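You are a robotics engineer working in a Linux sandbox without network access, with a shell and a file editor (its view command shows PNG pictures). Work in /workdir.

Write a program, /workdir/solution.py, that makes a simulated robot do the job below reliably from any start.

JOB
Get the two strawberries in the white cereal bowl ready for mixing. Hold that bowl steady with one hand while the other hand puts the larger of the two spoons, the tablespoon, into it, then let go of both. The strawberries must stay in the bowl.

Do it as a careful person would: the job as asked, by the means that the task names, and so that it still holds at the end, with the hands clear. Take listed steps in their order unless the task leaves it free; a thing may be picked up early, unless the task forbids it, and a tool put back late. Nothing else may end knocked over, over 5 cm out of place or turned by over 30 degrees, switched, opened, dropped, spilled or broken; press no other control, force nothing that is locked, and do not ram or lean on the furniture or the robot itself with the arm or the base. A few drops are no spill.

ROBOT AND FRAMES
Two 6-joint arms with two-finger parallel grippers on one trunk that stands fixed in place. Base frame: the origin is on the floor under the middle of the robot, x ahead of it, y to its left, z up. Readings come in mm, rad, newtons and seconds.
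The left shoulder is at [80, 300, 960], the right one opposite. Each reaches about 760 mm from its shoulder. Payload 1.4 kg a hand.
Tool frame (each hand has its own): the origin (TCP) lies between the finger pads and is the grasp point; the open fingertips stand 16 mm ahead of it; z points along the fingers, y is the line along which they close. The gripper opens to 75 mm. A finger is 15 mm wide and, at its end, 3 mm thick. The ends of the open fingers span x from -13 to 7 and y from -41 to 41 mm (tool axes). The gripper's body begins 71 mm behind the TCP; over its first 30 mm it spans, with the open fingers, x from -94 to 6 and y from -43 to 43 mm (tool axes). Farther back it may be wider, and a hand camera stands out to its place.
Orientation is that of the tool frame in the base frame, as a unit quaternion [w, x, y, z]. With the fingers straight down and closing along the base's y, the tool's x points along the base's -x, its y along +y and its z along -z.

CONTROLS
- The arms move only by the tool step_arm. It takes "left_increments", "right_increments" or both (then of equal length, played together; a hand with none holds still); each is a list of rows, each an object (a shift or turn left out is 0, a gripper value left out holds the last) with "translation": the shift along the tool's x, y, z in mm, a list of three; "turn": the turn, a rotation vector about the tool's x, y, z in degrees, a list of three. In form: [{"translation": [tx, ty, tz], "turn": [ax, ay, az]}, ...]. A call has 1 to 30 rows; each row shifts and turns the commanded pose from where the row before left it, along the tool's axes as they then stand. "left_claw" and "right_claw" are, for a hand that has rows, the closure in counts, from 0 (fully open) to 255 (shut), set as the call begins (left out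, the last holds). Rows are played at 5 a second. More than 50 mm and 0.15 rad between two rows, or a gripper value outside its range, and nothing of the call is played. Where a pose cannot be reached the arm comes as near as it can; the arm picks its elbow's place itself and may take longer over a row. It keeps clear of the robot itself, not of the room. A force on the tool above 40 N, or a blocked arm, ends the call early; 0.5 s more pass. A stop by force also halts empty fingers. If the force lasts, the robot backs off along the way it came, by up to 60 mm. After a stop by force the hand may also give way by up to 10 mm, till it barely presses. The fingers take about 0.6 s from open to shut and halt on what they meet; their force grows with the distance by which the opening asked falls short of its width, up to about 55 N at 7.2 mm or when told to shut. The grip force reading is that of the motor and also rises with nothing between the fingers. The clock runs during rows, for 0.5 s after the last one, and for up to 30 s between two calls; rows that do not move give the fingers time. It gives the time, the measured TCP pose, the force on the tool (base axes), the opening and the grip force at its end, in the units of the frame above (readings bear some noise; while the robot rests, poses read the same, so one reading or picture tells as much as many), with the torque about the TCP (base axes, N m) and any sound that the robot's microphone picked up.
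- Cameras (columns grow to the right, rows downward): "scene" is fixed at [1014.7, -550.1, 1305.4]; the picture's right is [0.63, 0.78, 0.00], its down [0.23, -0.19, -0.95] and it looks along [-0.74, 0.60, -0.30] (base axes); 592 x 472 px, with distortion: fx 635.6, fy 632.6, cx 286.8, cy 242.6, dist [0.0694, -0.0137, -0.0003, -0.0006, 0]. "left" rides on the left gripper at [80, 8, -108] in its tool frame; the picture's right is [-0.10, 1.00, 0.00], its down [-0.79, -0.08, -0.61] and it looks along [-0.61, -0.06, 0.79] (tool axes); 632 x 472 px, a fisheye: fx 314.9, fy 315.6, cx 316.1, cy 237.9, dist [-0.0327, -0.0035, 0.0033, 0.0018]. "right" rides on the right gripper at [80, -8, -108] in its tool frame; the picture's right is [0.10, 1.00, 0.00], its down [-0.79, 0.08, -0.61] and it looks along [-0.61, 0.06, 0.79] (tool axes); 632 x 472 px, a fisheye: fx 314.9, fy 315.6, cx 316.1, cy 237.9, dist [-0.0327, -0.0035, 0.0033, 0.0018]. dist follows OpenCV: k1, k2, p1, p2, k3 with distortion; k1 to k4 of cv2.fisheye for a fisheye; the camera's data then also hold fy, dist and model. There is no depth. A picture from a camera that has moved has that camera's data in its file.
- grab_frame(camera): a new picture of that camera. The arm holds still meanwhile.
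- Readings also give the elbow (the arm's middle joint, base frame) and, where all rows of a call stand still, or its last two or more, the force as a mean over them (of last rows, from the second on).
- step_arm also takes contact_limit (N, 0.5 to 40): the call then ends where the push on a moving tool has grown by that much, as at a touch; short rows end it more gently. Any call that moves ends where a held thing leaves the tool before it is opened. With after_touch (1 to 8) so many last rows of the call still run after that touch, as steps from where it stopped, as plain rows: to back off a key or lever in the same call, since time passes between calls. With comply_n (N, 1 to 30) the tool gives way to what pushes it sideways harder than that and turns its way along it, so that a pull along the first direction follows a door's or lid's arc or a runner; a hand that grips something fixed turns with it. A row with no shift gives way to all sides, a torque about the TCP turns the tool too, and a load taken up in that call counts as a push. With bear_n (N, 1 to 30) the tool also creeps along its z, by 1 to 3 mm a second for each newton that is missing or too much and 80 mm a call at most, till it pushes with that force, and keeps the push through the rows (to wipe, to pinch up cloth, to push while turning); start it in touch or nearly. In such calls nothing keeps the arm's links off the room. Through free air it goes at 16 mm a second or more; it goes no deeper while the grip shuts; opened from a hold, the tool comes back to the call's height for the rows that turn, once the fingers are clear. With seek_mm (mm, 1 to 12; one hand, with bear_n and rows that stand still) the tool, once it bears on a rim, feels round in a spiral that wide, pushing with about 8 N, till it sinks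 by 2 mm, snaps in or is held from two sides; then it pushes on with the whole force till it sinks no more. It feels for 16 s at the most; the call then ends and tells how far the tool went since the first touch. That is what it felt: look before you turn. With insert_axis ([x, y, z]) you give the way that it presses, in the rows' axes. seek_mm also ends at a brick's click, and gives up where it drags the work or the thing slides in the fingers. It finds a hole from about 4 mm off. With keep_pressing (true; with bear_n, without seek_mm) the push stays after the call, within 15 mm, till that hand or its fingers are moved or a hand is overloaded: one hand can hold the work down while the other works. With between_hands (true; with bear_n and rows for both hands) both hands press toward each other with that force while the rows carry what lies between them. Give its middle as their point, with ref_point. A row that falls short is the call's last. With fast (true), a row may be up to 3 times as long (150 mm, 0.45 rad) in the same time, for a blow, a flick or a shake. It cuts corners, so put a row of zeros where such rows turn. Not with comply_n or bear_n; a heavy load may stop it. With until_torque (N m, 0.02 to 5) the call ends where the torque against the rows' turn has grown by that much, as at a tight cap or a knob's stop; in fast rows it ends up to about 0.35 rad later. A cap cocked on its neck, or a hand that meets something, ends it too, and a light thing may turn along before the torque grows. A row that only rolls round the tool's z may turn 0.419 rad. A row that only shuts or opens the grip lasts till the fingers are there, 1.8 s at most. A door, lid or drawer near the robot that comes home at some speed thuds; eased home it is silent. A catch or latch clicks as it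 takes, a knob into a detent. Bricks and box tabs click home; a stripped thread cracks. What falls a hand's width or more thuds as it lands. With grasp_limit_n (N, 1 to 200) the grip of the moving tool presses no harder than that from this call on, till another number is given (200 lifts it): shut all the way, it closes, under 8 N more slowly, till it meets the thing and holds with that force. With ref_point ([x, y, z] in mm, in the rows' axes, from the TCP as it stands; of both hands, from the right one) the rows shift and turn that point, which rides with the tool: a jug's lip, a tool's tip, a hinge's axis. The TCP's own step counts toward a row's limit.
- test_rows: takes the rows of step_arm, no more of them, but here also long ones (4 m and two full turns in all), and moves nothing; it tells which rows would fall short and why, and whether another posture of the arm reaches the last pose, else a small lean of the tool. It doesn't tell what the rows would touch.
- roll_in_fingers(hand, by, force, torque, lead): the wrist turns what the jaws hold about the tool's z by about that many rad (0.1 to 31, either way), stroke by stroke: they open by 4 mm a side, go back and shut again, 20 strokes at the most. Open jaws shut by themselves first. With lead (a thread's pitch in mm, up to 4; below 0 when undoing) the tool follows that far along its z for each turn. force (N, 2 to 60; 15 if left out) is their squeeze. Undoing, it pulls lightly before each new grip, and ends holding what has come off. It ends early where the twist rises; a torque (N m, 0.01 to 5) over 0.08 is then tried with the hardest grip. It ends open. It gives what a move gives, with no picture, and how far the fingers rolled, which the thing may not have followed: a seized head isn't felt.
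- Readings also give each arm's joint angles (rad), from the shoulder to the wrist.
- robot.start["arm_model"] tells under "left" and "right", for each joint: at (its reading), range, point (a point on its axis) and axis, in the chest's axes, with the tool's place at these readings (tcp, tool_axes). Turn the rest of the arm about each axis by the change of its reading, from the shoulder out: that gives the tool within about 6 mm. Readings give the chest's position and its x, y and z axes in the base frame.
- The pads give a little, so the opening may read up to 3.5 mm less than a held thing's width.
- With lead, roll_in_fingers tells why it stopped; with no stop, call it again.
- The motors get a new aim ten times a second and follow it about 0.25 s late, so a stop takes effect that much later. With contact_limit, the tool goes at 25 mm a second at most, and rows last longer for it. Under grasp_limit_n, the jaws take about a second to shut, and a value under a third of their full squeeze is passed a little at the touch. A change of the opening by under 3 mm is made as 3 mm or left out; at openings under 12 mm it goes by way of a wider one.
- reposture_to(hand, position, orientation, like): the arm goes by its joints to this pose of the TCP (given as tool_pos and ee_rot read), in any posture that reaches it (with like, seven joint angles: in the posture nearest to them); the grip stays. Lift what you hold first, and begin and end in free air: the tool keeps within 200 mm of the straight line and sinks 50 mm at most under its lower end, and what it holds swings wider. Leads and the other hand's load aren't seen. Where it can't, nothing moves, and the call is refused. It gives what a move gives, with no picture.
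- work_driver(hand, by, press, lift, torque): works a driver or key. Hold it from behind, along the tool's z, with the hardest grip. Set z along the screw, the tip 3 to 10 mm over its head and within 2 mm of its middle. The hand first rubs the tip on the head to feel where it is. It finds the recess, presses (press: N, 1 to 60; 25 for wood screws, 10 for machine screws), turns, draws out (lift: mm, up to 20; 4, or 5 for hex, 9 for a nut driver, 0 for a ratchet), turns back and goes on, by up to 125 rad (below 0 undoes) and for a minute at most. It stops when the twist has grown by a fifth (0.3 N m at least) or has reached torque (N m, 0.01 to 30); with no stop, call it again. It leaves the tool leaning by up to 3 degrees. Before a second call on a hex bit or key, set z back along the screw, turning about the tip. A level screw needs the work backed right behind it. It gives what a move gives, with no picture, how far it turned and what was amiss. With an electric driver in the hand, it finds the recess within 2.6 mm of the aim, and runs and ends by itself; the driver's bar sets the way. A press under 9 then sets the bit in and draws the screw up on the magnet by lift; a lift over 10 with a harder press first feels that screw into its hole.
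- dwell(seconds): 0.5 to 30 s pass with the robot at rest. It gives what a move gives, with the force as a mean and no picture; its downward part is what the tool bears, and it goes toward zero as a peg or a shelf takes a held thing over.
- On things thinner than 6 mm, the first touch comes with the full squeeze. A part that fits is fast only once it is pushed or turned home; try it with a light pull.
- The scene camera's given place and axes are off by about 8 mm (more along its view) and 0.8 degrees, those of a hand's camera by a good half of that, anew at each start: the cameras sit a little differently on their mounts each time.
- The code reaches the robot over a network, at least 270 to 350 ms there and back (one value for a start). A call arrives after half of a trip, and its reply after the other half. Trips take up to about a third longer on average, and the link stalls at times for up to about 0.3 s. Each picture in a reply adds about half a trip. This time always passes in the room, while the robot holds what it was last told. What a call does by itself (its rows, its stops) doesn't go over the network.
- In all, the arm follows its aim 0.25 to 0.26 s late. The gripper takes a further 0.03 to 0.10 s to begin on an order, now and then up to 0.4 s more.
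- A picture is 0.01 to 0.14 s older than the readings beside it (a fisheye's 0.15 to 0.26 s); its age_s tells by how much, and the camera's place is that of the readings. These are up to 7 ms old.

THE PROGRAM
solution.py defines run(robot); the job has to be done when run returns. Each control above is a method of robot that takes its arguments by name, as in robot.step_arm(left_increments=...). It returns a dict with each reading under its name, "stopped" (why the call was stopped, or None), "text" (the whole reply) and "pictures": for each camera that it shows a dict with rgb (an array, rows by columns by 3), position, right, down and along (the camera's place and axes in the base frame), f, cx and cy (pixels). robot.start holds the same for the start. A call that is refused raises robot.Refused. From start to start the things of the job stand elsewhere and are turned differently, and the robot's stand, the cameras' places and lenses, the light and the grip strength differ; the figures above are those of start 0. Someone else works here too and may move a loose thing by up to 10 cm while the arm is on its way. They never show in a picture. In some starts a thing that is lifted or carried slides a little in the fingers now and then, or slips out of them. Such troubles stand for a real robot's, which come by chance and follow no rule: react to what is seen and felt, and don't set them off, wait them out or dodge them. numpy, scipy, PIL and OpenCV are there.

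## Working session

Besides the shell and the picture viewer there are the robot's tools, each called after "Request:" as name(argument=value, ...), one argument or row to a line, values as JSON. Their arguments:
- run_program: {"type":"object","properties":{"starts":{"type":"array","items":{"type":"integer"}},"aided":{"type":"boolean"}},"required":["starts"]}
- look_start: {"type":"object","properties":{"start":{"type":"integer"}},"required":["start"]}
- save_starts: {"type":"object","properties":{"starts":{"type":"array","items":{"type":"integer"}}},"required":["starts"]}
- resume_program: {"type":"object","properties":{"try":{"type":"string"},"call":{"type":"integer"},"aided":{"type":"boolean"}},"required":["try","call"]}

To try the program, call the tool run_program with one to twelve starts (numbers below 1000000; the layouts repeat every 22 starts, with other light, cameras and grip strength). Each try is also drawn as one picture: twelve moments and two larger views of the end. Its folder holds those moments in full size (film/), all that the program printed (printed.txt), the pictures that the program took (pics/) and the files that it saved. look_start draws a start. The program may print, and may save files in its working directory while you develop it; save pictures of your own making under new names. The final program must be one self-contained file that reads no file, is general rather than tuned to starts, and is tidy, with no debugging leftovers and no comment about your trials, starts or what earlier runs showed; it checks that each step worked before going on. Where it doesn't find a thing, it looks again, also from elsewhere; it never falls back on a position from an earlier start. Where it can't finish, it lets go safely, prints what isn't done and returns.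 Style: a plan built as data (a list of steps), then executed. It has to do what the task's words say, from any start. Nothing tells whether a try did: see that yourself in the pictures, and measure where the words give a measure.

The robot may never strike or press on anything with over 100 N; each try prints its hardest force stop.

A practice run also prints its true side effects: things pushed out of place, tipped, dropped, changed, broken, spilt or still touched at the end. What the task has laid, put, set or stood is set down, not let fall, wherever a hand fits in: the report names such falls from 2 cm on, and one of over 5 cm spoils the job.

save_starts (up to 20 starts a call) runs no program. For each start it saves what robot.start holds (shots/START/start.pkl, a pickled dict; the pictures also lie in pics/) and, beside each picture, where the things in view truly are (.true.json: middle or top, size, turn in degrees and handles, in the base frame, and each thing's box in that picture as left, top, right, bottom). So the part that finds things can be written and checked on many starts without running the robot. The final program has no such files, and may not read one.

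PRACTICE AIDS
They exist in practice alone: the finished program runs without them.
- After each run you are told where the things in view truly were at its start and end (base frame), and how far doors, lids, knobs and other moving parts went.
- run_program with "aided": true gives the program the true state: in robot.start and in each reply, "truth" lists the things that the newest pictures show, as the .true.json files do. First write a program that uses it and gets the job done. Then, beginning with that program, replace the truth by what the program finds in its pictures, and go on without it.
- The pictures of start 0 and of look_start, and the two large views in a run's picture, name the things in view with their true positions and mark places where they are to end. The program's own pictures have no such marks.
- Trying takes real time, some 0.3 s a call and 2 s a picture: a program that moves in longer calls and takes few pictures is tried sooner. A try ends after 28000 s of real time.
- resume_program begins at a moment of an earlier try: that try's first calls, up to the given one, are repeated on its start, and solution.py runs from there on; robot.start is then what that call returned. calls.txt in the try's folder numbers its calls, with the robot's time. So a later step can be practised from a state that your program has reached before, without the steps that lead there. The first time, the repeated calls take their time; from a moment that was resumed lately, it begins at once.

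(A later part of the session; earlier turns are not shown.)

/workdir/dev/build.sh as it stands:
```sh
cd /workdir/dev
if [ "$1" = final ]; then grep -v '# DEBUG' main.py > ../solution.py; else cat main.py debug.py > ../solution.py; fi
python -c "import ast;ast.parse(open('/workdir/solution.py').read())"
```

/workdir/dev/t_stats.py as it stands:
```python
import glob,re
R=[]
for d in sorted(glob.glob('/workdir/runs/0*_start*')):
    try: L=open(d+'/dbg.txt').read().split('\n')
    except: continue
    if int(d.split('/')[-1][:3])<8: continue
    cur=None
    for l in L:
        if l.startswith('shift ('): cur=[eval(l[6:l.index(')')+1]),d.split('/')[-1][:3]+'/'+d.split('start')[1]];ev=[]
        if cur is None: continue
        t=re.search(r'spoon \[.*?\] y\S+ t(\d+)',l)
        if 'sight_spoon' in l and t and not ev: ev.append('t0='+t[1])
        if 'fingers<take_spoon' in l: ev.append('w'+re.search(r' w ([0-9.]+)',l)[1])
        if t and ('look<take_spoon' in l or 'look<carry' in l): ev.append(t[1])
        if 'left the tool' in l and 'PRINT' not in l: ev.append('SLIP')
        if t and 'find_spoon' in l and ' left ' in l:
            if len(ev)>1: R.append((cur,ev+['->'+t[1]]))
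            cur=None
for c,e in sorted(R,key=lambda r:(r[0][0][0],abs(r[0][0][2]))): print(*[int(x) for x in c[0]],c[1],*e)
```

Request:
run_program(
  starts=[1001,1002,1003,1004,1005,1006,1007,1008,1009,1010,1011],
)

```text
start 1001: the program ran to its end; ended at 137 s after 69 calls; force stops 0; side effects: none; picture: runs/019_start1001/film.png
truly, at the start (base frame, mm): tablespoon middle [379.0, 148.0, 910.0], turned 78.0 degrees; dessert bowl middle [450.0, -150.0, 934.0], turned -90.0 degrees; strawberry middle [432.0, -157.0, 921.0], turned -62.0 degrees; strawberry middle [466.0, -136.0, 921.0], turned -79.0 degrees
truly, at the end (base frame, mm): tablespoon middle [431.0, -112.0, 954.0], turned -59.0 degrees; dessert bowl middle [451.0, -151.0, 934.0], turned -92.0 degrees; strawberry middle [434.0, -167.0, 921.0], turned -73.0 degrees; strawberry middle [466.0, -137.0, 921.0], turned -75.0 degrees; strawberry slice middle [722.0, -86.0, 964.0], turned -121.0 degrees; strawberry slice middle [727.0, -27.0, 956.0], turned 157.0 degrees; strawberry slice middle [741.0, -46.0, 954.0], turned -1.0 degrees; strawberry slice middle [754.0, -41.0, 959.0], turned -82.0 degrees; glass bowl middle [757.0, -46.0, 943.0], turned -90.0 degrees; cutting board middle [750.0, -50.0, 909.0], turned -90.0 degrees; strawberry slice middle [757.0, -18.0, 956.0], turned 110.0 degrees; strawberry slice middle [772.0, -55.0, 960.0], turned 126.0 degrees; strawberry slice middle [785.0, -48.0, 970.0], turned -155.0 degrees; strawberry slice middle [787.0, -31.0, 955.0], turned 4.0 degrees; strawberry clamshell middle [795.0, 371.0, 918.0], turned -81.0 degrees; strawberry slice middle [794.0, -34.0, 960.0], turned 86.0 degrees
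truly, parts that move: left island cupboard door turns from 0 (shut) to 108 (open) degrees: 0 at the start, 0 to 0 on the way, 0 at the end; top cutlery unit drawer slides from 0 (shut) to 475 (open) mm: 0 at the start, 0 to 0 on the way, 0 at the end
Done: the tablespoon is in the bowl with the strawberries.

start 1002: the program ran to its end; ended at 101 s after 49 calls; force stops 0; side effects: none; picture: runs/019_start1002/film.png
truly, at the start (base frame, mm): tablespoon middle [470.0, 188.0, 910.0], turned 18.0 degrees; dessert bowl middle [550.0, -100.0, 934.0], turned -90.0 degrees; right island cupboard door middle [479.0, -179.0, 511.0], turned to 0.0 degrees (shut 0.0, open 108.0); left island cupboard door middle [479.0, 179.0, 511.0], turned to 0.0 degrees (shut 0.0, open 108.0)
truly, at the end (base frame, mm): tablespoon middle [533.0, -64.0, 955.0], turned -57.0 degrees; dessert bowl middle [554.0, -103.0, 934.0], turned -97.0 degrees; strawberry middle [540.0, -121.0, 921.0], turned -70.0 degrees; strawberry middle [571.0, -90.0, 921.0], turned -81.0 degrees; strawberry slice middle [822.0, -36.0, 964.0], turned -121.0 degrees; strawberry slice middle [816.0, 7.0, 958.0], turned 0.0 degrees; strawberry slice middle [826.0, -16.0, 956.0], turned 68.0 degrees; strawberry slice middle [846.0, -30.0, 958.0], turned 11.0 degrees; strawberry slice middle [827.0, 23.0, 956.0], turned 157.0 degrees; strawberry slice middle [841.0, 4.0, 954.0], turned -1.0 degrees; strawberry slice middle [854.0, 9.0, 959.0], turned -82.0 degrees; strawberry slice middle [866.0, -28.0, 955.0], turned -32.0 degrees; glass bowl middle [857.0, 4.0, 943.0], turned -90.0 degrees; cutting board middle [850.0, 0.0, 909.0], turned -90.0 degrees; strawberry slice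 middle [872.0, -5.0, 960.0], turned 126.0 degrees; strawberry slice middle [857.0, 32.0, 956.0], turned 110.0 degrees
truly, parts that move: right island cupboard door turns from 0 (shut) to 108 (open) degrees: 0 at the start, 0 to 0 on the way, 0 at the end; left island cupboard door turns from 0 (shut) to 108 (open) degrees: 0 at the start, 0 to 0 on the way, 0 at the end; top cutlery unit drawer slides from 0 (shut) to 475 (open) mm: 0 at the start, 0 to 0 on the way, 0 at the end; top utensil unit drawer slides from 0 (shut) to 475 (open) mm: 0 at the start, 0 to 0 on the way, 0 at the end
Done: the tablespoon is in the bowl with the strawberries.

start 1003: the program ran to its end; ended at 187 s after 91 calls; force stops 0; side effects: none; picture: runs/019_start1003/film.png
truly, at the start (base frame, mm): tablespoon middle [482.0, 137.0, 910.0], turned 54.0 degrees; dessert bowl middle [500.0, -50.0, 934.0], turned -90.0 degrees; strawberry middle [482.0, -57.0, 921.0], turned -62.0 degrees; left island cupboard door middle [429.0, 229.0, 511.0], turned to 0.0 degrees (shut 0.0, open 108.0); right island cupboard door middle [429.0, -129.0, 511.0], turned to 0.0 degrees (shut 0.0, open 108.0); top utensil unit drawer middle [628.0, -532.0, 780.0], slid to 0.0 (shut 0.0, open 475.0); teaspoon middle [715.0, -350.0, 907.0], turned -15.0 degrees
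truly, at the end (base frame, mm): tablespoon middle [485.0, 1.0, 956.0], turned -62.0 degrees; dessert bowl middle [504.0, -46.0, 934.0], turned -97.0 degrees; strawberry middle [492.0, -64.0, 921.0], turned -72.0 degrees; strawberry middle [519.0, -33.0, 921.0], turned -89.0 degrees; strawberry slice middle [772.0, 14.0, 964.0], turned -121.0 degrees; strawberry slice middle [777.0, 73.0, 956.0], turned 157.0 degrees; strawberry slice middle [791.0, 54.0, 954.0], turned -1.0 degrees; strawberry slice middle [804.0, 59.0, 959.0], turned -82.0 degrees; glass bowl middle [807.0, 54.0, 943.0], turned -90.0 degrees; cutting board middle [800.0, 50.0, 909.0], turned -90.0 degrees; strawberry slice middle [822.0, 45.0, 960.0], turned 126.0 degrees; strawberry slice middle [807.0, 82.0, 956.0], turned 110.0 degrees; strawberry slice middle [835.0, 52.0, 970.0], turned -155.0 degrees; teaspoon middle [715.0, -350.0, 907.0], turned -15.0 degrees; strawberry slice middle [837.0, 69.0, 955.0], turned 4.0 degrees; strawberry slice middle [844.0, 66.0, 960.0], turned 86.0 degrees
truly, parts that move: left island cupboard door turns from 0 (shut) to 108 (open) degrees: 0 at the start, 0 to 0 on the way, 0 at the end; right island cupboard door turns from 0 (shut) to 108 (open) degrees: 0 at the start, 0 to 0 on the way, 0 at the end; top utensil unit drawer slides from 0 (shut) to 475 (open) mm: 0 at the start, 0 to 0 on the way, 0 at the end; top cutlery unit drawer slides from 0 (shut) to 475 (open) mm: 0 at the start, 0 to 0 on the way, 0 at the end; clamshell lid turns from 0 (shut) to 180 (open) degrees: 180 at the start, 180 to 180 on the way, 180 at the end
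Could not bring the tablespoon over the bowl: the tablespoon is no longer where it lay.
Done: the tablespoon is in the bowl with the strawberries.

start 1004: the program ran to its end; ended at 226 s after 112 calls; force stops 0; side effects: none; picture: runs/019_start1004/film.png
truly, at the start (base frame, mm): tablespoon middle [488.0, 67.0, 910.0], turned 172.0 degrees; dessert bowl middle [500.0, -150.0, 934.0], turned -90.0 degrees; strawberry middle [482.0, -157.0, 921.0], turned -62.0 degrees; right island cupboard door middle [429.0, -229.0, 511.0], turned to 0.0 degrees (shut 0.0, open 108.0); left island cupboard door middle [429.0, 129.0, 511.0], turned to 0.0 degrees (shut 0.0, open 108.0); top cutlery unit drawer middle [628.0, 532.0, 780.0], slid to 0.0 (shut 0.0, open 475.0)
truly, at the end (base frame, mm): tablespoon middle [483.0, -117.0, 963.0], turned -53.0 degrees; dessert bowl middle [506.0, -153.0, 934.0], turned -97.0 degrees; strawberry middle [492.0, -172.0, 921.0], turned -71.0 degrees; strawberry middle [522.0, -145.0, 920.0], turned -84.0 degrees; strawberry slice middle [772.0, -86.0, 964.0], turned -121.0 degrees; strawberry slice middle [766.0, -43.0, 958.0], turned 0.0 degrees; strawberry slice middle [776.0, -66.0, 956.0], turned 68.0 degrees; strawberry slice middle [796.0, -80.0, 958.0], turned 11.0 degrees; strawberry slice middle [777.0, -27.0, 956.0], turned 157.0 degrees; strawberry slice middle [791.0, -46.0, 954.0], turned -1.0 degrees; strawberry slice middle [804.0, -41.0, 959.0], turned -82.0 degrees; strawberry slice middle [816.0, -78.0, 955.0], turned -32.0 degrees; glass bowl middle [807.0, -46.0, 943.0], turned -90.0 degrees; cutting board middle [800.0, -50.0, 909.0], turned -90.0 degrees; strawberry slice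 middle [822.0, -55.0, 960.0], turned 126.0 degrees; strawberry slice middle [807.0, -18.0, 956.0], turned 110.0 degrees
truly, parts that move: right island cupboard door turns from 0 (shut) to 108 (open) degrees: 0 at the start, 0 to 0 on the way, 0 at the end; left island cupboard door turns from 0 (shut) to 108 (open) degrees: 0 at the start, 0 to 0 on the way, 0 at the end; top cutlery unit drawer slides from 0 (shut) to 475 (open) mm: 0 at the start, 0 to 0 on the way, 0 at the end; top utensil unit drawer slides from 0 (shut) to 475 (open) mm: 0 at the start, 0 to 0 on the way, 0 at the end
Could not lay the tablespoon handy: the tablespoon is not between the fingers.
Done: the tablespoon is in the bowl with the strawberries.

start 1005: the program ran to its end; ended at 146 s after 67 calls; force stops 0; side effects: none; picture: runs/019_start1005/film.png
truly, at the start (base frame, mm): tablespoon middle [420.0, 220.0, 910.0], turned 174.0 degrees; dessert bowl middle [500.0, -50.0, 934.0], turned -90.0 degrees; strawberry middle [482.0, -57.0, 921.0], turned -62.0 degrees; right island cupboard door middle [429.0, -129.0, 511.0], turned to 0.0 degrees (shut 0.0, open 108.0); top cutlery unit drawer middle [628.0, 632.0, 780.0], slid to 0.0 (shut 0.0, open 475.0); top utensil unit drawer middle [628.0, -532.0, 780.0], slid to 0.0 (shut 0.0, open 475.0)
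truly, at the end (base frame, mm): tablespoon middle [481.0, -8.0, 954.0], turned -60.0 degrees; dessert bowl middle [501.0, -50.0, 934.0], turned -90.0 degrees; strawberry middle [480.0, -54.0, 921.0], turned -53.0 degrees; strawberry middle [515.0, -32.0, 920.0], turned -76.0 degrees; strawberry slice middle [772.0, 14.0, 964.0], turned -121.0 degrees; strawberry slice middle [791.0, 54.0, 954.0], turned -1.0 degrees; strawberry slice middle [804.0, 59.0, 959.0], turned -82.0 degrees; glass bowl middle [807.0, 54.0, 943.0], turned -90.0 degrees; cutting board middle [800.0, 50.0, 909.0], turned -90.0 degrees; strawberry slice middle [822.0, 45.0, 960.0], turned 126.0 degrees; strawberry slice middle [807.0, 82.0, 956.0], turned 110.0 degrees; strawberry slice middle [835.0, 52.0, 970.0], turned -155.0 degrees; teaspoon middle [715.0, -350.0, 907.0], turned -15.0 degrees; strawberry slice middle [837.0, 69.0, 955.0], turned 4.0 degrees; strawberry slice middle [844.0, 66.0, 960.0], turned 86.0 degrees
truly, parts that move: right island cupboard door turns from 0 (shut) to 108 (open) degrees: 0 at the start, 0 to 0 on the way, 0 at the end; top cutlery unit drawer slides from 0 (shut) to 475 (open) mm: 0 at the start, 0 to 0 on the way, 0 at the end; top utensil unit drawer slides from 0 (shut) to 475 (open) mm: 0 at the start, 0 to 0 on the way, 0 at the end; clamshell lid turns from 0 (shut) to 180 (open) degrees: 180 at the start, 180 to 180 on the way, 180 at the end; left island cupboard door turns from 0 (shut) to 108 (open) degrees: 0 at the start, 0 to 0 on the way, 0 at the end
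Done: the tablespoon is in the bowl with the strawberries.

start 1006: the program ran to its end; ended at 157 s after 74 calls; force stops 0; side effects: none; picture: runs/019_start1006/film.png
truly, at the start (base frame, mm): tablespoon middle [422.0, 202.0, 910.0], turned -62.0 degrees; dessert bowl middle [500.0, -100.0, 934.0], turned -90.0 degrees; strawberry middle [482.0, -107.0, 921.0], turned -62.0 degrees; top cutlery unit drawer middle [628.0, 582.0, 780.0], slid to 0.0 (shut 0.0, open 475.0); right island cupboard door middle [429.0, -179.0, 511.0], turned to 0.0 degrees (shut 0.0, open 108.0)
truly, at the end (base frame, mm): tablespoon middle [479.0, -66.0, 956.0], turned -56.0 degrees; dessert bowl middle [501.0, -104.0, 934.0], turned -95.0 degrees; strawberry middle [492.0, -123.0, 921.0], turned -66.0 degrees; strawberry middle [519.0, -95.0, 920.0], turned -87.0 degrees; strawberry slice middle [772.0, -36.0, 964.0], turned -121.0 degrees; strawberry slice middle [766.0, 7.0, 958.0], turned 0.0 degrees; strawberry slice middle [777.0, 23.0, 956.0], turned 157.0 degrees; strawberry slice middle [791.0, 4.0, 954.0], turned -1.0 degrees; strawberry slice middle [804.0, 9.0, 959.0], turned -82.0 degrees; glass bowl middle [807.0, 4.0, 943.0], turned -90.0 degrees; cutting board middle [800.0, 0.0, 909.0], turned -90.0 degrees; strawberry slice middle [822.0, -5.0, 960.0], turned 126.0 degrees; strawberry slice middle [807.0, 32.0, 956.0], turned 110.0 degrees; strawberry slice middle [835.0, 2.0, 970.0], turned -155.0 degrees; strawberry slice middle [837.0, 19.0, 955.0], turned 4.0 degrees; teaspoon middle [715.0, -400.0, 907.0], turned -15.0 degrees
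truly, parts that move: top cutlery unit drawer slides from 0 (shut) to 475 (open) mm: 0 at the start, 0 to 0 on the way, 0 at the end; right island cupboard door turns from 0 (shut) to 108 (open) degrees: 0 at the start, 0 to 0 on the way, 0 at the end; top utensil unit drawer slides from 0 (shut) to 475 (open) mm: 0 at the start, 0 to 0 on the way, 0 at the end
Could not bring the tablespoon over the bowl: the tablespoon is no longer where it lay.
Done: the tablespoon is in the bowl with the strawberries.

start 1007: the program ran to its end; ended at 102 s after 49 calls; force stops 0; side effects: none; picture: runs/019_start1007/film.png
truly, at the start (base frame, mm): tablespoon middle [433.0, 124.0, 910.0], turned -88.0 degrees; dessert bowl middle [500.0, -150.0, 934.0], turned -90.0 degrees; strawberry middle [482.0, -157.0, 921.0], turned -62.0 degrees; right island cupboard door middle [429.0, -229.0, 511.0], turned to 0.0 degrees (shut 0.0, open 108.0); left island cupboard door middle [429.0, 129.0, 511.0], turned to 0.0 degrees (shut 0.0, open 108.0); top cutlery unit drawer middle [628.0, 532.0, 780.0], slid to 0.0 (shut 0.0, open 475.0)
truly, at the end (base frame, mm): tablespoon middle [467.0, -100.0, 958.0], turned -55.0 degrees; dessert bowl middle [501.0, -152.0, 934.0], turned -92.0 degrees; strawberry middle [488.0, -171.0, 921.0], turned -62.0 degrees; strawberry middle [515.0, -138.0, 921.0], turned -82.0 degrees; strawberry slice middle [772.0, -86.0, 964.0], turned -121.0 degrees; strawberry slice middle [804.0, -41.0, 959.0], turned -82.0 degrees; glass bowl middle [807.0, -46.0, 943.0], turned -90.0 degrees; cutting board middle [800.0, -50.0, 909.0], turned -90.0 degrees; strawberry slice middle [807.0, -18.0, 956.0], turned 110.0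 degrees; strawberry slice middle [822.0, -55.0, 960.0], turned 126.0 degrees; strawberry slice middle [835.0, -48.0, 970.0], turned -155.0 degrees; strawberry slice middle [837.0, -31.0, 955.0], turned 4.0 degrees; strawberry slice middle [844.0, -34.0, 960.0], turned 86.0 degrees; teaspoon middle [715.0, -450.0, 907.0], turned -15.0 degrees
truly, parts that move: right island cupboard door turns from 0 (shut) to 108 (open) degrees: 0 at the start, 0 to 0 on the way, 0 at the end; left island cupboard door turns from 0 (shut) to 108 (open) degrees: 0 at the start, 0 to 0 on the way, 0 at the end; top cutlery unit drawer slides from 0 (shut) to 475 (open) mm: 0 at the start, 0 to 0 on the way, 0 at the end; top utensil unit drawer slides from 0 (shut) to 475 (open) mm: 0 at the start, 0 to 0 on the way, 0 at the end; clamshell lid turns from 0 (shut) to 180 (open) degrees: 180 at the start, 180 to 180 on the way, 180 at the end
Done: the tablespoon is in the bowl with the strawberries.

start 1008: the program ran to its end; ended at 185 s after 86 calls; force stops 0; side effects: none; picture: runs/019_start1008/film.png
truly, at the start (base frame, mm): tablespoon middle [456.0, 232.0, 910.0], turned -152.0 degrees; dessert bowl middle [500.0, -100.0, 934.0], turned -90.0 degrees; strawberry middle [482.0, -107.0, 921.0], turned -62.0 degrees; top cutlery unit drawer middle [628.0, 582.0, 780.0], slid to 0.0 (shut 0.0, open 475.0); right island cupboard door middle [429.0, -179.0, 511.0], turned to 0.0 degrees (shut 0.0, open 108.0)
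truly, at the end (base frame, mm): tablespoon middle [477.0, -55.0, 956.0], turned -56.0 degrees; dessert bowl middle [502.0, -99.0, 934.0], turned -92.0 degrees; strawberry middle [489.0, -118.0, 921.0], turned -60.0 degrees; strawberry middle [517.0, -85.0, 921.0], turned -79.0 degrees; strawberry slice middle [772.0, -36.0, 964.0], turned -121.0 degrees; strawberry slice middle [766.0, 7.0, 958.0], turned 0.0 degrees; strawberry slice middle [776.0, -16.0, 956.0], turned 68.0 degrees; strawberry slice middle [796.0, -30.0, 958.0], turned 11.0 degrees; strawberry slice middle [777.0, 23.0, 956.0], turned 157.0 degrees; strawberry slice middle [791.0, 4.0, 954.0], turned -1.0 degrees; strawberry slice middle [804.0, 9.0, 959.0], turned -82.0 degrees; strawberry slice middle [790.0, 38.0, 950.0], turned -47.0 degrees; strawberry slice middle [816.0, -28.0, 955.0], turned -32.0 degrees; glass bowl middle [807.0, 4.0, 943.0], turned -90.0 degrees; cutting board middle [800.0, 0.0, 909.0], turned -90.0 degrees; strawberry slice middle [822.0, -5.0, 960.0], turned 126.0 degrees
truly, parts that move: top cutlery unit drawer slides from 0 (shut) to 475 (open) mm: 0 at the start, 0 to 0 on the way, 0 at the end; right island cupboard door turns from 0 (shut) to 108 (open) degrees: 0 at the start, 0 to 0 on the way, 0 at the end; top utensil unit drawer slides from 0 (shut) to 475 (open) mm: 0 at the start, 0 to 0 on the way, 0 at the end; clamshell lid turns from 0 (shut) to 180 (open) degrees: 180 at the start, 180 to 180 on the way, 180 at the end
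Could not lay the tablespoon handy: the tablespoon is not between the fingers.
Done: the tablespoon is in the bowl with the strawberries.

start 1009: the program ran to its end; ended at 442 s after 214 calls; force stops 0; side effects: none; picture: runs/019_start1009/film.png
truly, at the start (base frame, mm): tablespoon middle [550.0, 121.0, 910.0], turned 101.0 degrees; dessert bowl middle [600.0, -200.0, 934.0], turned -90.0 degrees; strawberry middle [582.0, -207.0, 921.0], turned -62.0 degrees; strawberry middle [616.0, -186.0, 921.0], turned -79.0 degrees; top cutlery unit drawer middle [728.0, 482.0, 780.0], slid to 0.0 (shut 0.0, open 475.0); right island cupboard door middle [529.0, -279.0, 511.0], turned to 0.0 degrees (shut 0.0, open 108.0)
truly, at the end (base frame, mm): tablespoon middle [587.0, -166.0, 955.0], turned -56.0 degrees; dessert bowl middle [605.0, -202.0, 934.0], turned -97.0 degrees; strawberry middle [600.0, -223.0, 921.0], turned -66.0 degrees; strawberry middle [621.0, -189.0, 921.0], turned -86.0 degrees; strawberry slice middle [872.0, -136.0, 964.0], turned -121.0 degrees; strawberry slice middle [866.0, -93.0, 958.0], turned 0.0 degrees; strawberry slice middle [877.0, -77.0, 956.0], turned 157.0 degrees; glass bowl middle [907.0, -96.0, 943.0], turned -90.0 degrees; cutting board middle [900.0, -100.0, 909.0], turned -90.0 degrees; strawberry slice middle [907.0, -68.0, 956.0], turned 110.0 degrees; strawberry slice middle [935.0, -98.0, 970.0], turned -155.0 degrees; teaspoon middle [815.0, -500.0, 907.0], turned -15.0 degrees
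truly, parts that move: top cutlery unit drawer slides from 0 (shut) to 475 (open) mm: 0 at the start, 0 to 0 on the way, 0 at the end; right island cupboard door turns from 0 (shut) to 108 (open) degrees: 0 at the start, 0 to 0 on the way, 0 at the end; clamshell lid turns from 0 (shut) to 180 (open) degrees: 180 at the start, 180 to 180 on the way, 180 at the end; left island cupboard door turns from 0 (shut) to 108 (open) degrees: 0 at the start, 0 to 0 on the way, 0 at the end
Could not lay the tablespoon handy: the tablespoon is no longer where it lay.
Could not lay the tablespoon handy: the left arm stopped in row 30 (left hand): the held thing left the tool; the commanded pose is now the measured one.
Could not lay the tablespoon handy: the tablespoon is not between the fingers.
Could not lay the tablespoon handy: the tablespoon is not between the fingers.
Could not bring the tablespoon over the bowl: the left arm stopped in row 10 (left hand): the held thing left the tool; the commanded pose is now the measured one.
Could not confirm what is in the bowl: it does not show the tablespoon.
Done: the tablespoon is in the bowl with the strawberries.

start 1010: the program ran to its end; ended at 104 s after 50 calls; force stops 0; side effects: none; picture: runs/019_start1010/film.png
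truly, at the start (base frame, mm): tablespoon middle [481.0, 121.0, 910.0], turned -30.0 degrees; dessert bowl middle [550.0, -50.0, 934.0], turned -90.0 degrees; strawberry middle [532.0, -57.0, 921.0], turned -62.0 degrees; left island cupboard door middle [479.0, 229.0, 511.0], turned to 0.0 degrees (shut 0.0, open 108.0); right island cupboard door middle [479.0, -129.0, 511.0], turned to 0.0 degrees (shut 0.0, open 108.0); top utensil unit drawer middle [678.0, -532.0, 780.0], slid to 0.0 (shut 0.0, open 475.0)
truly, at the end (base frame, mm): tablespoon middle [529.0, -14.0, 954.0], turned -53.0 degrees; dessert bowl middle [553.0, -49.0, 934.0], turned -93.0 degrees; strawberry middle [539.0, -68.0, 921.0], turned -68.0 degrees; strawberry middle [568.0, -35.0, 921.0], turned -80.0 degrees; strawberry slice middle [822.0, 14.0, 964.0], turned -121.0 degrees; strawberry slice middle [854.0, 59.0, 959.0], turned -82.0 degrees; cutting board middle [850.0, 50.0, 909.0], turned -90.0 degrees; glass bowl middle [857.0, 54.0, 943.0], turned -90.0 degrees; strawberry slice middle [872.0, 45.0, 960.0], turned 126.0 degrees; teaspoon middle [765.0, -350.0, 907.0], turned -15.0 degrees; strawberry slice middle [857.0, 82.0, 956.0], turned 110.0 degrees; strawberry slice middle [885.0, 52.0, 970.0], turned -155.0 degrees; strawberry slice middle [887.0, 69.0, 955.0], turned 4.0 degrees
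truly, parts that move: left island cupboard door turns from 0 (shut) to 108 (open) degrees: 0 at the start, 0 to 0 on the way, 0 at the end; right island cupboard door turns from 0 (shut) to 108 (open) degrees: 0 at the start, 0 to 0 on the way, 0 at the end; top utensil unit drawer slides from 0 (shut) to 475 (open) mm: 0 at the start, 0 to 0 on the way, 0 at the end
Done: the tablespoon is in the bowl with the strawberries.

start 1011: the program ran to its end; ended at 101 s after 50 calls; force stops 0; side effects: none; picture: runs/019_start1011/film.png
truly, at the start (base frame, mm): tablespoon middle [418.0, 117.0, 910.0], turned -48.0 degrees; dessert bowl middle [500.0, -100.0, 934.0], turned -90.0 degrees; strawberry middle [482.0, -107.0, 921.0], turned -62.0 degrees; right island cupboard door middle [429.0, -179.0, 511.0], turned to 0.0 degrees (shut 0.0, open 108.0); left island cupboard door middle [429.0, 179.0, 511.0], turned to 0.0 degrees (shut 0.0, open 108.0)
truly, at the end (base frame, mm): tablespoon middle [481.0, -62.0, 954.0], turned -56.0 degrees; dessert bowl middle [502.0, -99.0, 934.0], turned -93.0 degrees; strawberry middle [489.0, -118.0, 921.0], turned -71.0 degrees; strawberry middle [517.0, -85.0, 921.0], turned -77.0 degrees; strawberry slice middle [772.0, -36.0, 964.0], turned -121.0 degrees; strawberry slice middle [766.0, 7.0, 958.0], turned 0.0 degrees; strawberry slice middle [776.0, -16.0, 956.0], turned 68.0 degrees; strawberry slice middle [796.0, -30.0, 958.0], turned 11.0 degrees; strawberry slice middle [777.0, 23.0, 956.0], turned 157.0 degrees; strawberry slice middle [791.0, 4.0, 954.0], turned -1.0 degrees; strawberry slice middle [804.0, 9.0, 959.0], turned -82.0 degrees; strawberry slice middle [816.0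, -28.0, 955.0], turned -32.0 degrees; glass bowl middle [807.0, 4.0, 943.0], turned -90.0 degrees; cutting board middle [800.0, 0.0, 909.0], turned -90.0 degrees; strawberry slice middle [822.0, -5.0, 960.0], turned 126.0 degrees; strawberry slice middle [807.0, 32.0, 956.0], turned 110.0 degrees
truly, parts that move: right island cupboard door turns from 0 (shut) to 108 (open) degrees: 0 at the start, 0 to 0 on the way, 0 at the end; left island cupboard door turns from 0 (shut) to 108 (open) degrees: 0 at the start, 0 to 0 on the way, 0 at the end; top cutlery unit drawer slides from 0 (shut) to 475 (open) mm: 0 at the start, 0 to 0 on the way, 0 at the end; top utensil unit drawer slides from 0 (shut) to 475 (open) mm: 0 at the start, 0 to 0 on the way, 0 at the end
Done: the tablespoon is in the bowl with the strawberries.
```

View /workdir/runs/019_start1009/film.png

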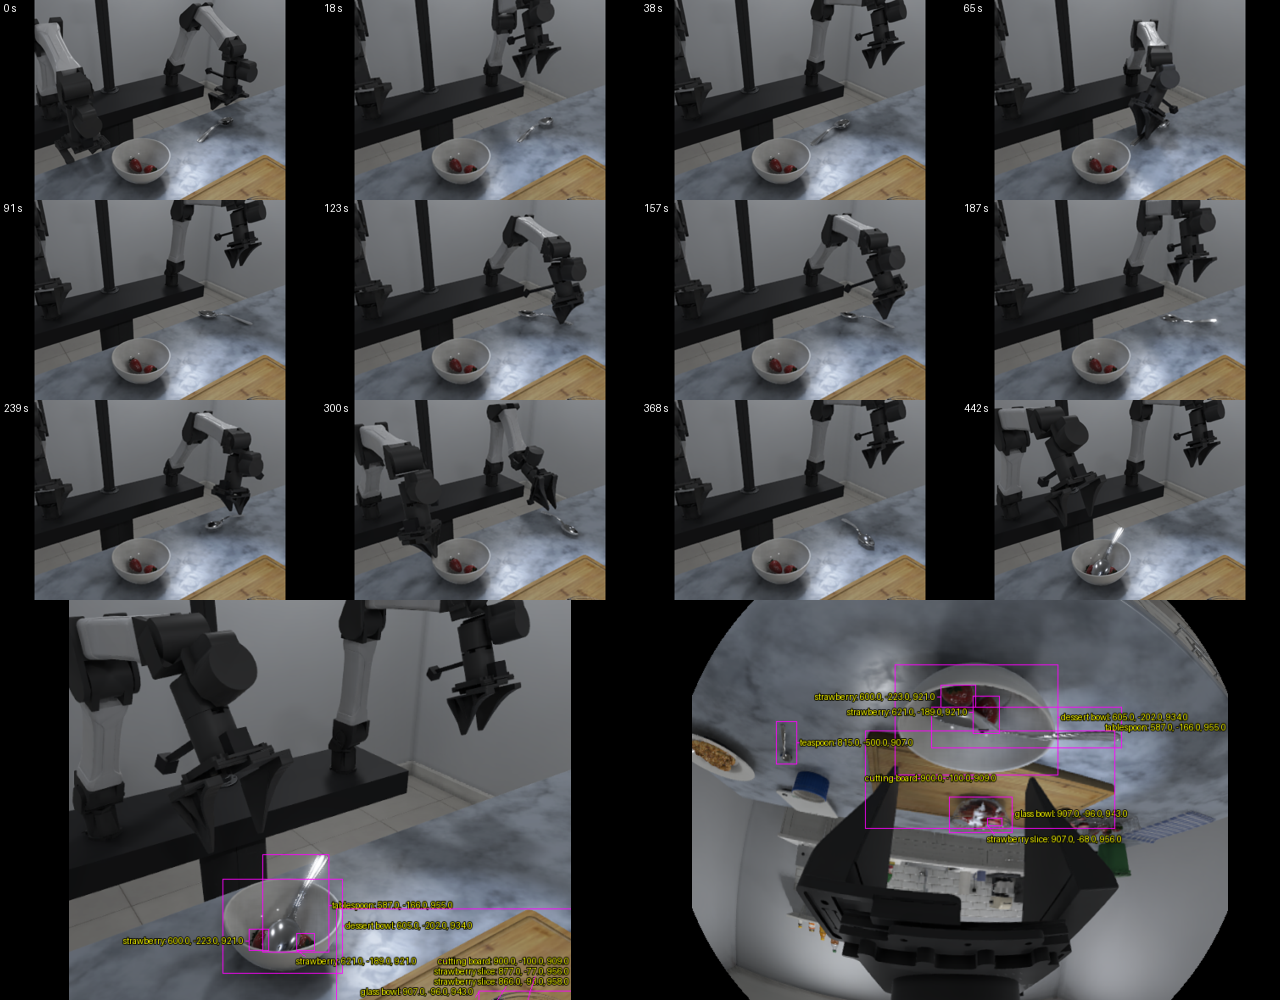

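View /workdir/runs/019_start1004/film.png

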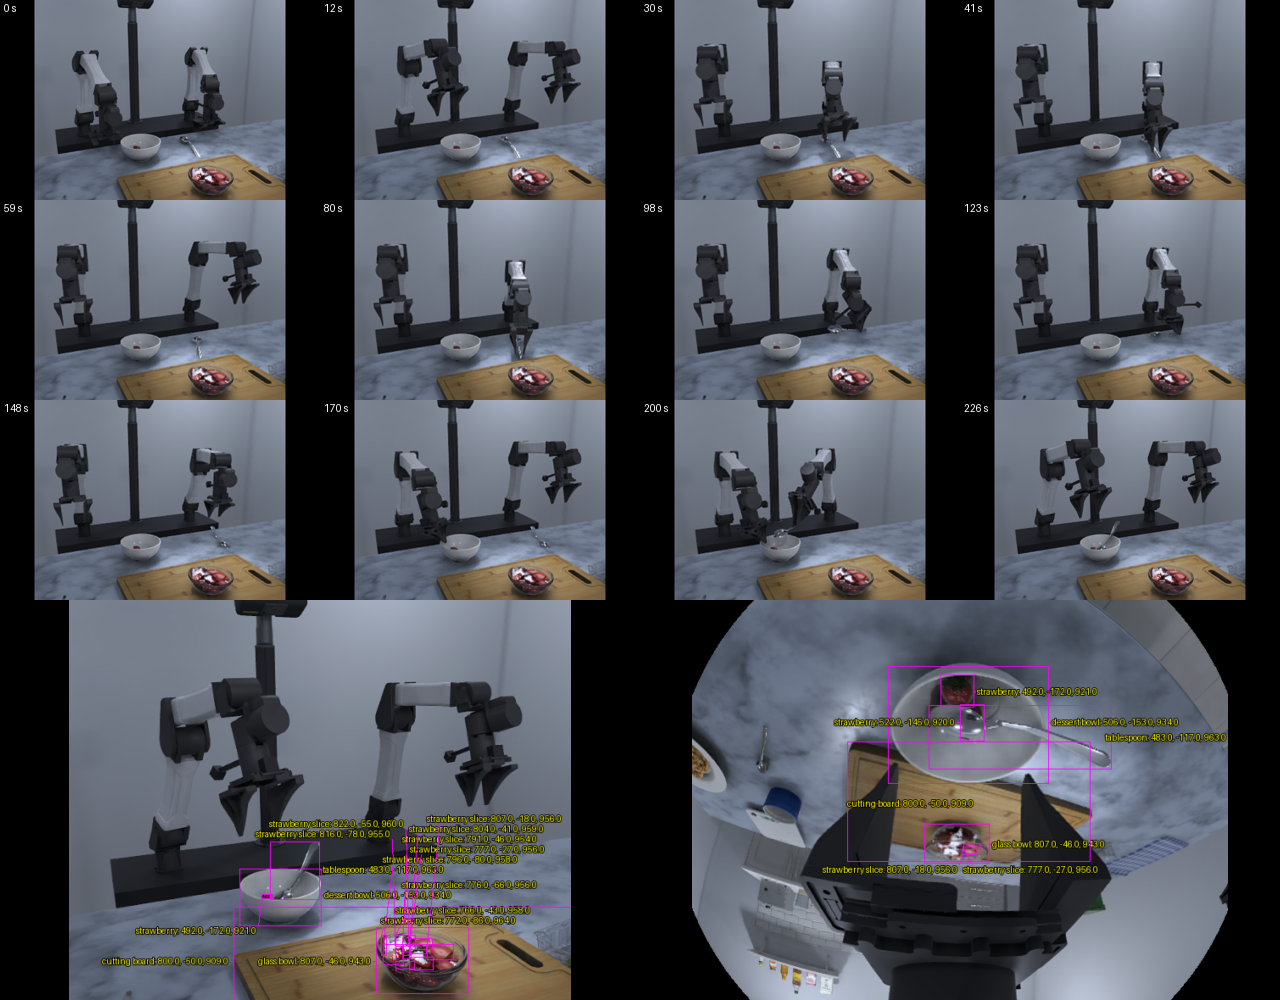

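```bash
cd /workdir && diff <(grep -v '# DEBUG' dev/main.py) solution.py && echo "solution = final build"; ls runs/019_start1009 runs/019_start1009/film; ls runs/019_start1009/pics | wc -l; head -c 1500 runs/019_start1009/calls.txt; wc runs/019_start1009/calls.txt
```

```text
solution = final build
runs/019_start1009:
calls.txt
film
film.png
pics
printed.txt
solution.py

runs/019_start1009/film:
00_0s.png
01_18s.png
02_38s.png
03_65s.png
04_91s.png
05_123s.png
06_157s.png
07_187s.png
08_239s.png
09_300s.png
10_368s.png
11_442s.png
116
1 2.5 s step_arm
2 5.2 s step_arm
3 5.5 s grab_frame
4 8.5 s step_arm
5 10.9 s step_arm
6 11.2 s grab_frame
7 14.8 s step_arm
8 18.3 s step_arm
9 18.6 s grab_frame
10 19.5 s grab_frame
11 23.8 s step_arm
12 24.1 s grab_frame
13 30.6 s step_arm
14 30.9 s grab_frame
15 33.1 s step_arm
16 37.5 s step_arm
17 37.8 s grab_frame
18 41.0 s step_arm
19 41.3 s grab_frame
20 44.8 s step_arm
21 48.2 s step_arm
22 48.5 s grab_frame
23 52.4 s step_arm
24 52.7 s grab_frame
25 59.0 s step_arm
26 59.3 s grab_frame
27 61.1 s step_arm
28 61.5 s grab_frame
29 63.2 s step_arm
30 65.2 s step_arm
31 66.7 s step_arm
32 68.1 s step_arm
33 69.6 s step_arm
34 70.8 s step_arm
35 73.4 s step_arm
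36 74.9 s step_arm
37 82.2 s step_arm
38 84.2 s step_arm
39 86.2 s step_arm
40 90.9 s step_arm
41 91.2 s grab_frame
42 94.5 s step_arm
43 94.8 s grab_frame
44 98.3 s step_arm
45 102.1 s step_arm
46 102.4 s grab_frame
47 105.2 s grab_frame
48 109.8 s step_arm
49 110.2 s grab_frame
50 116.3 s step_arm
51 116.7 s grab_frame
52 119.0 s step_arm
53 119.3 s grab_frame
54 121.2 s step_arm
55 122.9 s step_arm
56 124.3 s step_arm
57 125.7 s step_arm
58 127.0 s step_arm
59 129.6 s step_arm
60 131.6 s step_arm
61 133.9 s step_arm
62 138.2 s step_arm
63 138.5 s grab_frame
64 141.7 s step_arm
65 142.2 s grab_frame
66 145.7 s step_arm
67 148.5 s step_arm
68 148.8 s grab_frame
69 154.9 s step_arm
70 155.2 s grab_frame
71 157.2 s step_arm
72 157.6 s grab_frame
73 159.6 s step_arm
74 161.4 s step_arm
75 162.9 s step_arm
76 164.3  214  856 4448 runs/019_start1009/calls.txt
```

```bash
cd /workdir/runs && ls 019_start1009/pics | head -120 | grep png | tr '\n' ' '; echo; ls 019_start1004/pics | grep png | tr '\n' ' '; echo; ls 019_start1008/pics | grep png | tr '\n' ' '; echo; cat 019_start1009/pics/$(ls 019_start1009/pics | grep json | sed -n 8p); echo; sed -n 1,50p 019_start1004/calls.txt | tr '\n' ';'; echo; sed -n 1,45p 019_start1008/calls.txt | tr '\n' ';'
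```

```text
000_left.png 000_right.png 000_scene.png 004_scene.png 008_right.png 012_left.png 013_scene.png 015_left.png 018_left.png 022_scene.png 024_right.png 028_left.png 031_left.png 034_left.png 036_left.png 053_scene.png 055_right.png 059_left.png 060_scene.png 062_left.png 065_left.png 067_left.png 080_scene.png 082_right.png 086_left.png 088_left.png 091_left.png 103_scene.png 105_right.png 109_left.png 111_left.png 113_left.png 131_left.png 133_left.png 135_left.png 138_left.png 157_left.png 160_right.png 162_right.png 167_right.png 169_left.png 171_left.png 192_right.png 195_right.png 197_right.png 199_right.png 201_scene.png 203_right.png 206_left.png 208_left.png 212_right.png 214_right.png 218_right.png 221_left.png 223_left.png 237_left.png 239_left.png 250_right.png 
000_left.png 000_right.png 000_scene.png 004_scene.png 008_right.png 012_left.png 013_scene.png 015_left.png 018_left.png 020_left.png 034_scene.png 036_right.png 040_left.png 043_left.png 045_left.png 069_left.png 072_left.png 074_left.png 095_left.png 099_right.png 101_right.png 106_right.png 108_left.png 110_left.png 125_left.png 127_left.png 139_right.png 
000_left.png 000_right.png 000_scene.png 004_scene.png 008_right.png 012_left.png 013_scene.png 016_left.png 019_left.png 021_left.png 035_scene.png 037_right.png 041_left.png 044_left.png 046_left.png 064_left.png 068_right.png 070_right.png 075_right.png 078_left.png 080_left.png 094_left.png 096_left.png 110_right.png 
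{"position": [382.8, 193.1, 1100.7], "right": [0.4133, 0.9095, 0.045], "down": [0.3993, -0.2254, 0.8887], "along": [0.8184, -0.3493, -0.4563], "f": 314.9, "cx": 316.1, "cy": 237.9, "fy": 315.6, "dist": [-0.0327, -0.0035, 0.0033, 0.0018], "model": "fisheye", "age_s": 0.189}
1 2.5 s step_arm;2 5.8 s step_arm;3 6.1 s grab_frame;4 9.1 s step_arm;5 11.5 s step_arm;6 11.8 s grab_frame;7 15.3 s step_arm;8 19.2 s step_arm;9 19.5 s grab_frame;10 20.3 s grab_frame;11 24.7 s step_arm;12 25.0 s grab_frame;13 29.9 s step_arm;14 30.2 s grab_frame;15 32.1 s step_arm;16 32.5 s grab_frame;17 34.2 s step_arm;18 36.0 s step_arm;19 37.5 s step_arm;20 38.9 s step_arm;21 40.1 s step_arm;22 41.4 s step_arm;23 44.0 s step_arm;24 45.8 s step_arm;25 48.0 s step_arm;26 52.1 s step_arm;27 52.4 s grab_frame;28 55.5 s step_arm;29 55.9 s grab_frame;30 59.3 s step_arm;31 62.9 s step_arm;32 63.2 s grab_frame;33 68.1 s step_arm;34 68.4 s grab_frame;35 70.2 s step_arm;36 70.5 s grab_frame;37 72.5 s step_arm;38 74.5 s step_arm;39 75.9 s step_arm;40 77.4 s step_arm;41 78.6 s step_arm;42 79.8 s step_arm;43 81.3 s step_arm;44 83.9 s step_arm;45 85.3 s step_arm;46 92.2 s step_arm;47 93.6 s step_arm;48 95.2 s step_arm;49 96.7 s step_arm;50 98.1 s step_arm;
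1 2.5 s step_arm;2 5.7 s step_arm;3 6.0 s grab_frame;4 9.0 s step_arm;5 11.7 s step_arm;6 12.1 s grab_frame;7 15.8 s step_arm;8 19.6 s step_arm;9 19.9 s grab_frame;10 20.8 s grab_frame;11 25.9 s step_arm;12 26.2 s grab_frame;13 31.5 s step_arm;14 31.8 s grab_frame;15 33.8 s step_arm;16 34.1 s grab_frame;17 35.8 s step_arm;18 37.7 s step_arm;19 39.1 s step_arm;20 40.5 s step_arm;21 41.8 s step_arm;22 43.0 s step_arm;23 45.6 s step_arm;24 47.7 s step_arm;25 50.0 s step_arm;26 53.6 s step_arm;27 54.0 s grab_frame;28 57.4 s step_arm;29 57.7 s grab_frame;30 61.3 s step_arm;31 63.8 s step_arm;32 64.1 s grab_frame;33 68.8 s step_arm;34 69.1 s grab_frame;35 70.8 s step_arm;36 71.1 s grab_frame;37 73.1 s step_arm;38 74.5 s step_arm;39 75.9 s step_arm;40 77.3 s step_arm;41 80.0 s step_arm;42 81.4 s step_arm;43 87.9 s step_arm;44 89.7 s step_arm;45 91.2 s step_arm;
```

```bash
cd /workdir/runs && python - <<'EOF'
import cv2, numpy as np
rows=[('019_start1004',['018','020','040']),('019_start1008',['019','021','041']),('019_start1009',['065','067','086']),('019_start1009',['088','091','109'])]
im=np.vstack([np.hstack([cv2.resize(cv2.imread(f'{d}/pics/{p}_left.png'),None,fx=.72,fy=.72,interpolation=cv2.INTER_AREA) for p in ps]) for d,ps in rows])
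cv2.imwrite('/workdir/dev/m0.png',im)
EOF
cp /workdir/solution.py /workdir/dev/final_v1.py; cd /workdir/dev && bash build.sh
```

```text
(no output)
```

View /workdir/dev/m0.png

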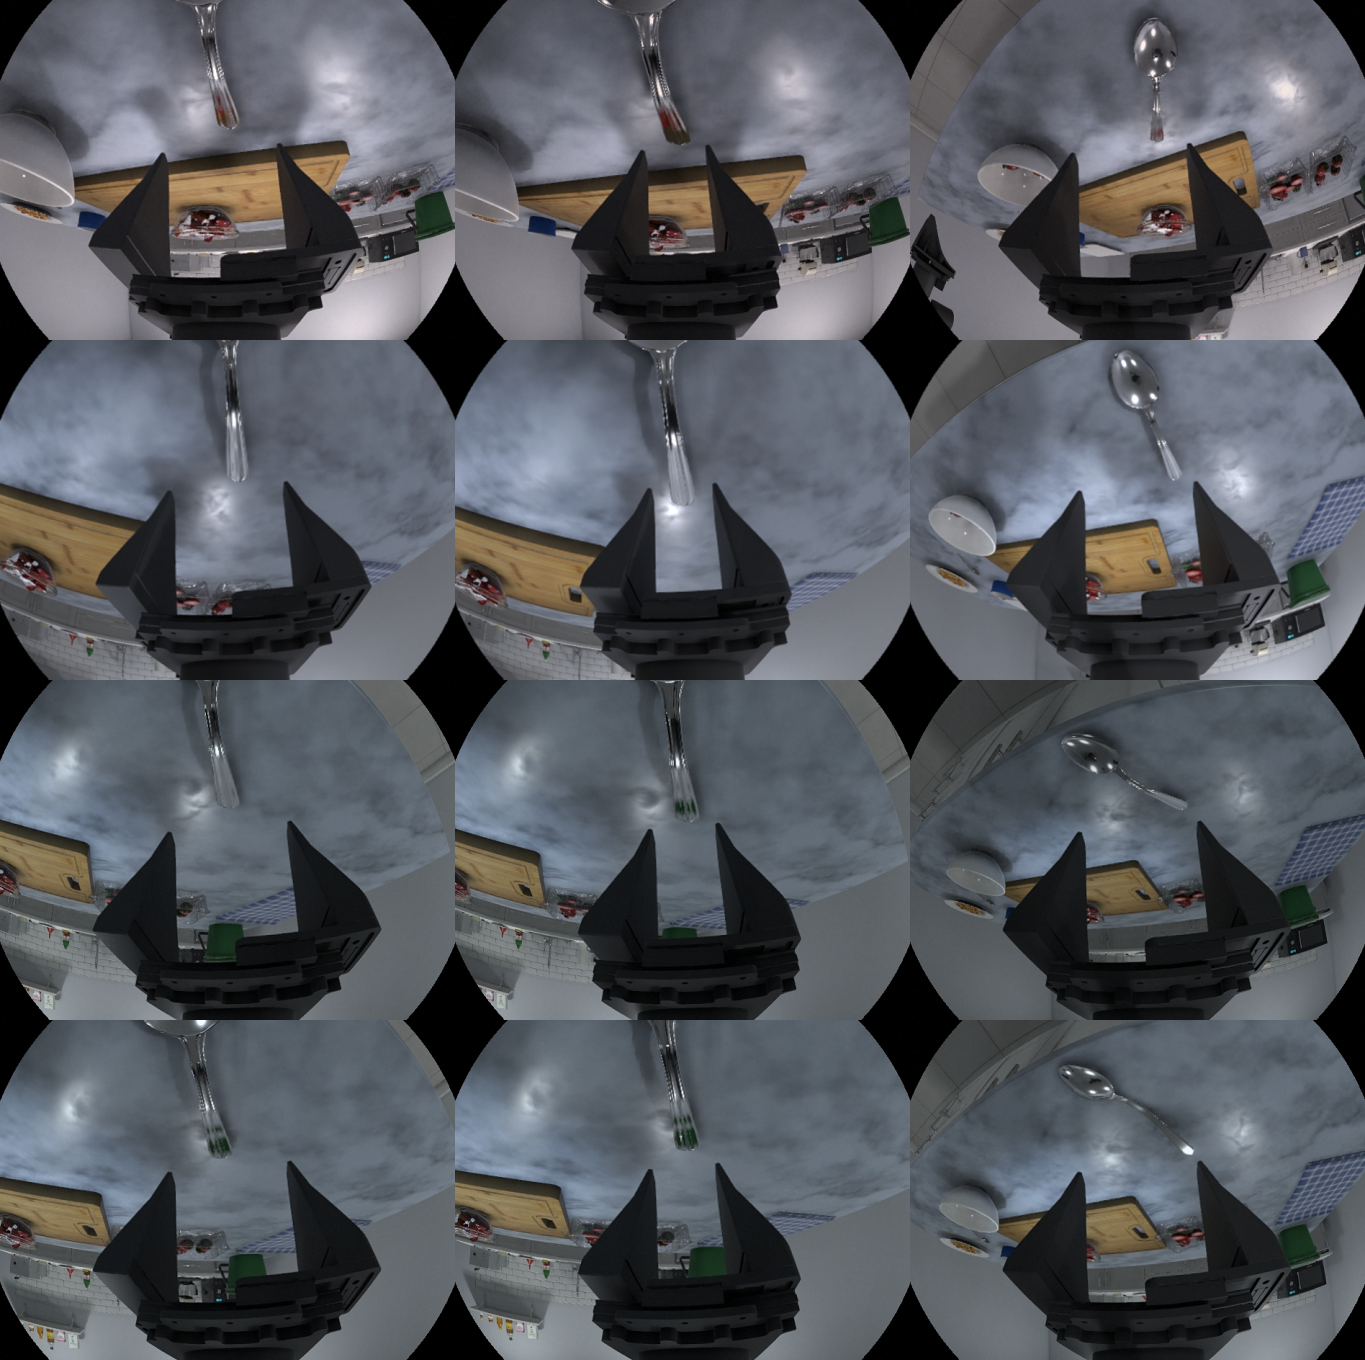

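```bash
cd /workdir/dev && python t_stats.py
```

```text
-52 15 0 0 014/176 t0=4 w13.8 4 4 3 ->4
-52 20 0 0 016/198 t0=4 w13.0 4 4 7 ->4
-52 -15 0 180 016/200 t0=4 w15.3 3 2 4 ->4
-52 -10 0 180 016/207 t0=4 w15.3 3 4 6 ->4
-52 -15 0 180 017/200 t0=4 w15.4 4 3 4 ->4
-52 -35 0 180 017/212 t0=4 w1.4 86 86 86 ->167
-52 -15 0 180 017/216 t0=4 w15.5 1 1 3 ->4
-52 5 0 0 018/241 t0=4 w13.8 4 4 4 ->4
-52 10 -5 0 014/173 t0=4 w13.5 4 3 4 ->4
-52 0 -5 0 017/211 t0=4 w14.0 3 4 9 ->4
-52 -5 5 180 017/213 t0=4 w14.7 3 3 SLIP ->4
-52 -5 5 180 017/213 t0=4 w14.7 4 4 SLIP ->4
-52 10 -5 0 017/217 t0=4 w13.3 2 1 3 ->4
-52 -15 10 0 016/199 t0=4 w1.7 77 78 82 ->4
-52 -15 10 0 018/221 t0=4 w1.6 78 79 82 ->4
-52 0 15 0 013/110 t0=4 w1.5 76 ->4
-52 0 15 0 016/198 t0=4 w13.7 1 1 4 ->4
-38 -30 0 0 017/217 t0=4 w12.6 2 2 2 ->4
-38 5 10 0 018/220 t0=4 w11.3 5 5 6 ->4
-29 10 -5 0 013/132 t0=4 w9.4 5 5 6 ->4
-29 15 -5 0 013/151 t0=4 w10.2 5 SLIP ->4
-29 5 10 0 012/110 t0=4 w10.4 8 9 9 ->4
-29 5 10 0 014/154 t0=4 w10.1 5 5 6 ->4
-29 5 10 0 014/176 t0=4 w2.2 82 84 83 ->4
-22 5 10 0 009/88 t0=4 w9.0 7 7 7 ->4
-15 20 0 0 012/110 t0=4 w7.8 8 8 6 ->4
-15 -25 0 180 012/112 t0=4 w10.2 0 2 2 ->4
-15 -15 0 0 012/129 t0=4 w8.1 3 4 3 ->4
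-15 -25 0 180 013/132 t0=4 w10.1 4 5 7 ->4
-15 -20 0 0 013/151 t0=4 w8.6 1 1 3 ->4
-15 -25 0 180 014/168 t0=4 w9.9 3 2 2 ->4
-15 -5 0 180 015/185 t0=4 w9.9 9 9 96 ->166
-15 0 0 0 015/187 t0=4 w8.3 15 14 13 ->4
-15 -5 0 180 015/191 t0=4 w9.5 3 3 3 ->4
-15 5 -5 0 012/123 t0=4 w7.8 3 5 3 ->4
-15 15 -5 0 012/129 t0=4 w8.1 2 2 4 ->4
-15 -35 5 0 013/132 t0=4 w9.7 1 0 SLIP ->4
-15 15 -5 0 013/151 t0=4 w8.2 2 1 3 ->4
-15 0 5 0 015/183 t0=4 w8.4 6 6 SLIP ->4
-15 5 -5 0 015/189 t0=4 w7.2 21 94 91 ->168
-15 -5 10 0 012/111 t0=4 w7.6 7 9 13 ->4
-15 25 -10 0 012/114 t0=4 w6.8 11 13 8 ->4
-15 5 -10 0 012/129 t0=4 w8.6 0 SLIP ->4
-15 -5 10 0 014/155 t0=4 w7.8 9 9 15 ->4
-15 -40 -15 180 014/173 t0=4 w2.7 72 73 72 ->4
-15 20 20 0 013/110 t0=4 w2.6 81 ->4
-8 0 0 0 008/77 t0=4 w6.7 31 99 97 ->168
-8 -20 0 180 009/102 t0=4 w8.8 1 1 1 ->4
-8 -20 0 0 009/107 t0=4 w8.6 3 2 4 ->4
-8 0 0 0 009/90 t0=4 w7.7 1 1 3 ->4
-8 -5 0 180 009/97 t0=4 w8.6 5 5 7 ->4
-8 0 0 0 009/99 t0=4 w7.3 9 9 7 ->4
-8 15 -5 0 009/107 t0=4 w7.7 4 4 6 ->4
-8 0 5 0 009/95 t0=4 w7.5 2 1 6 ->4
-8 25 -10 0 009/92 t0=4 w6.9 8 10 5 ->4
8 0 5 0 009/89 t0=4 w3.0 85 88 93 ->167
```

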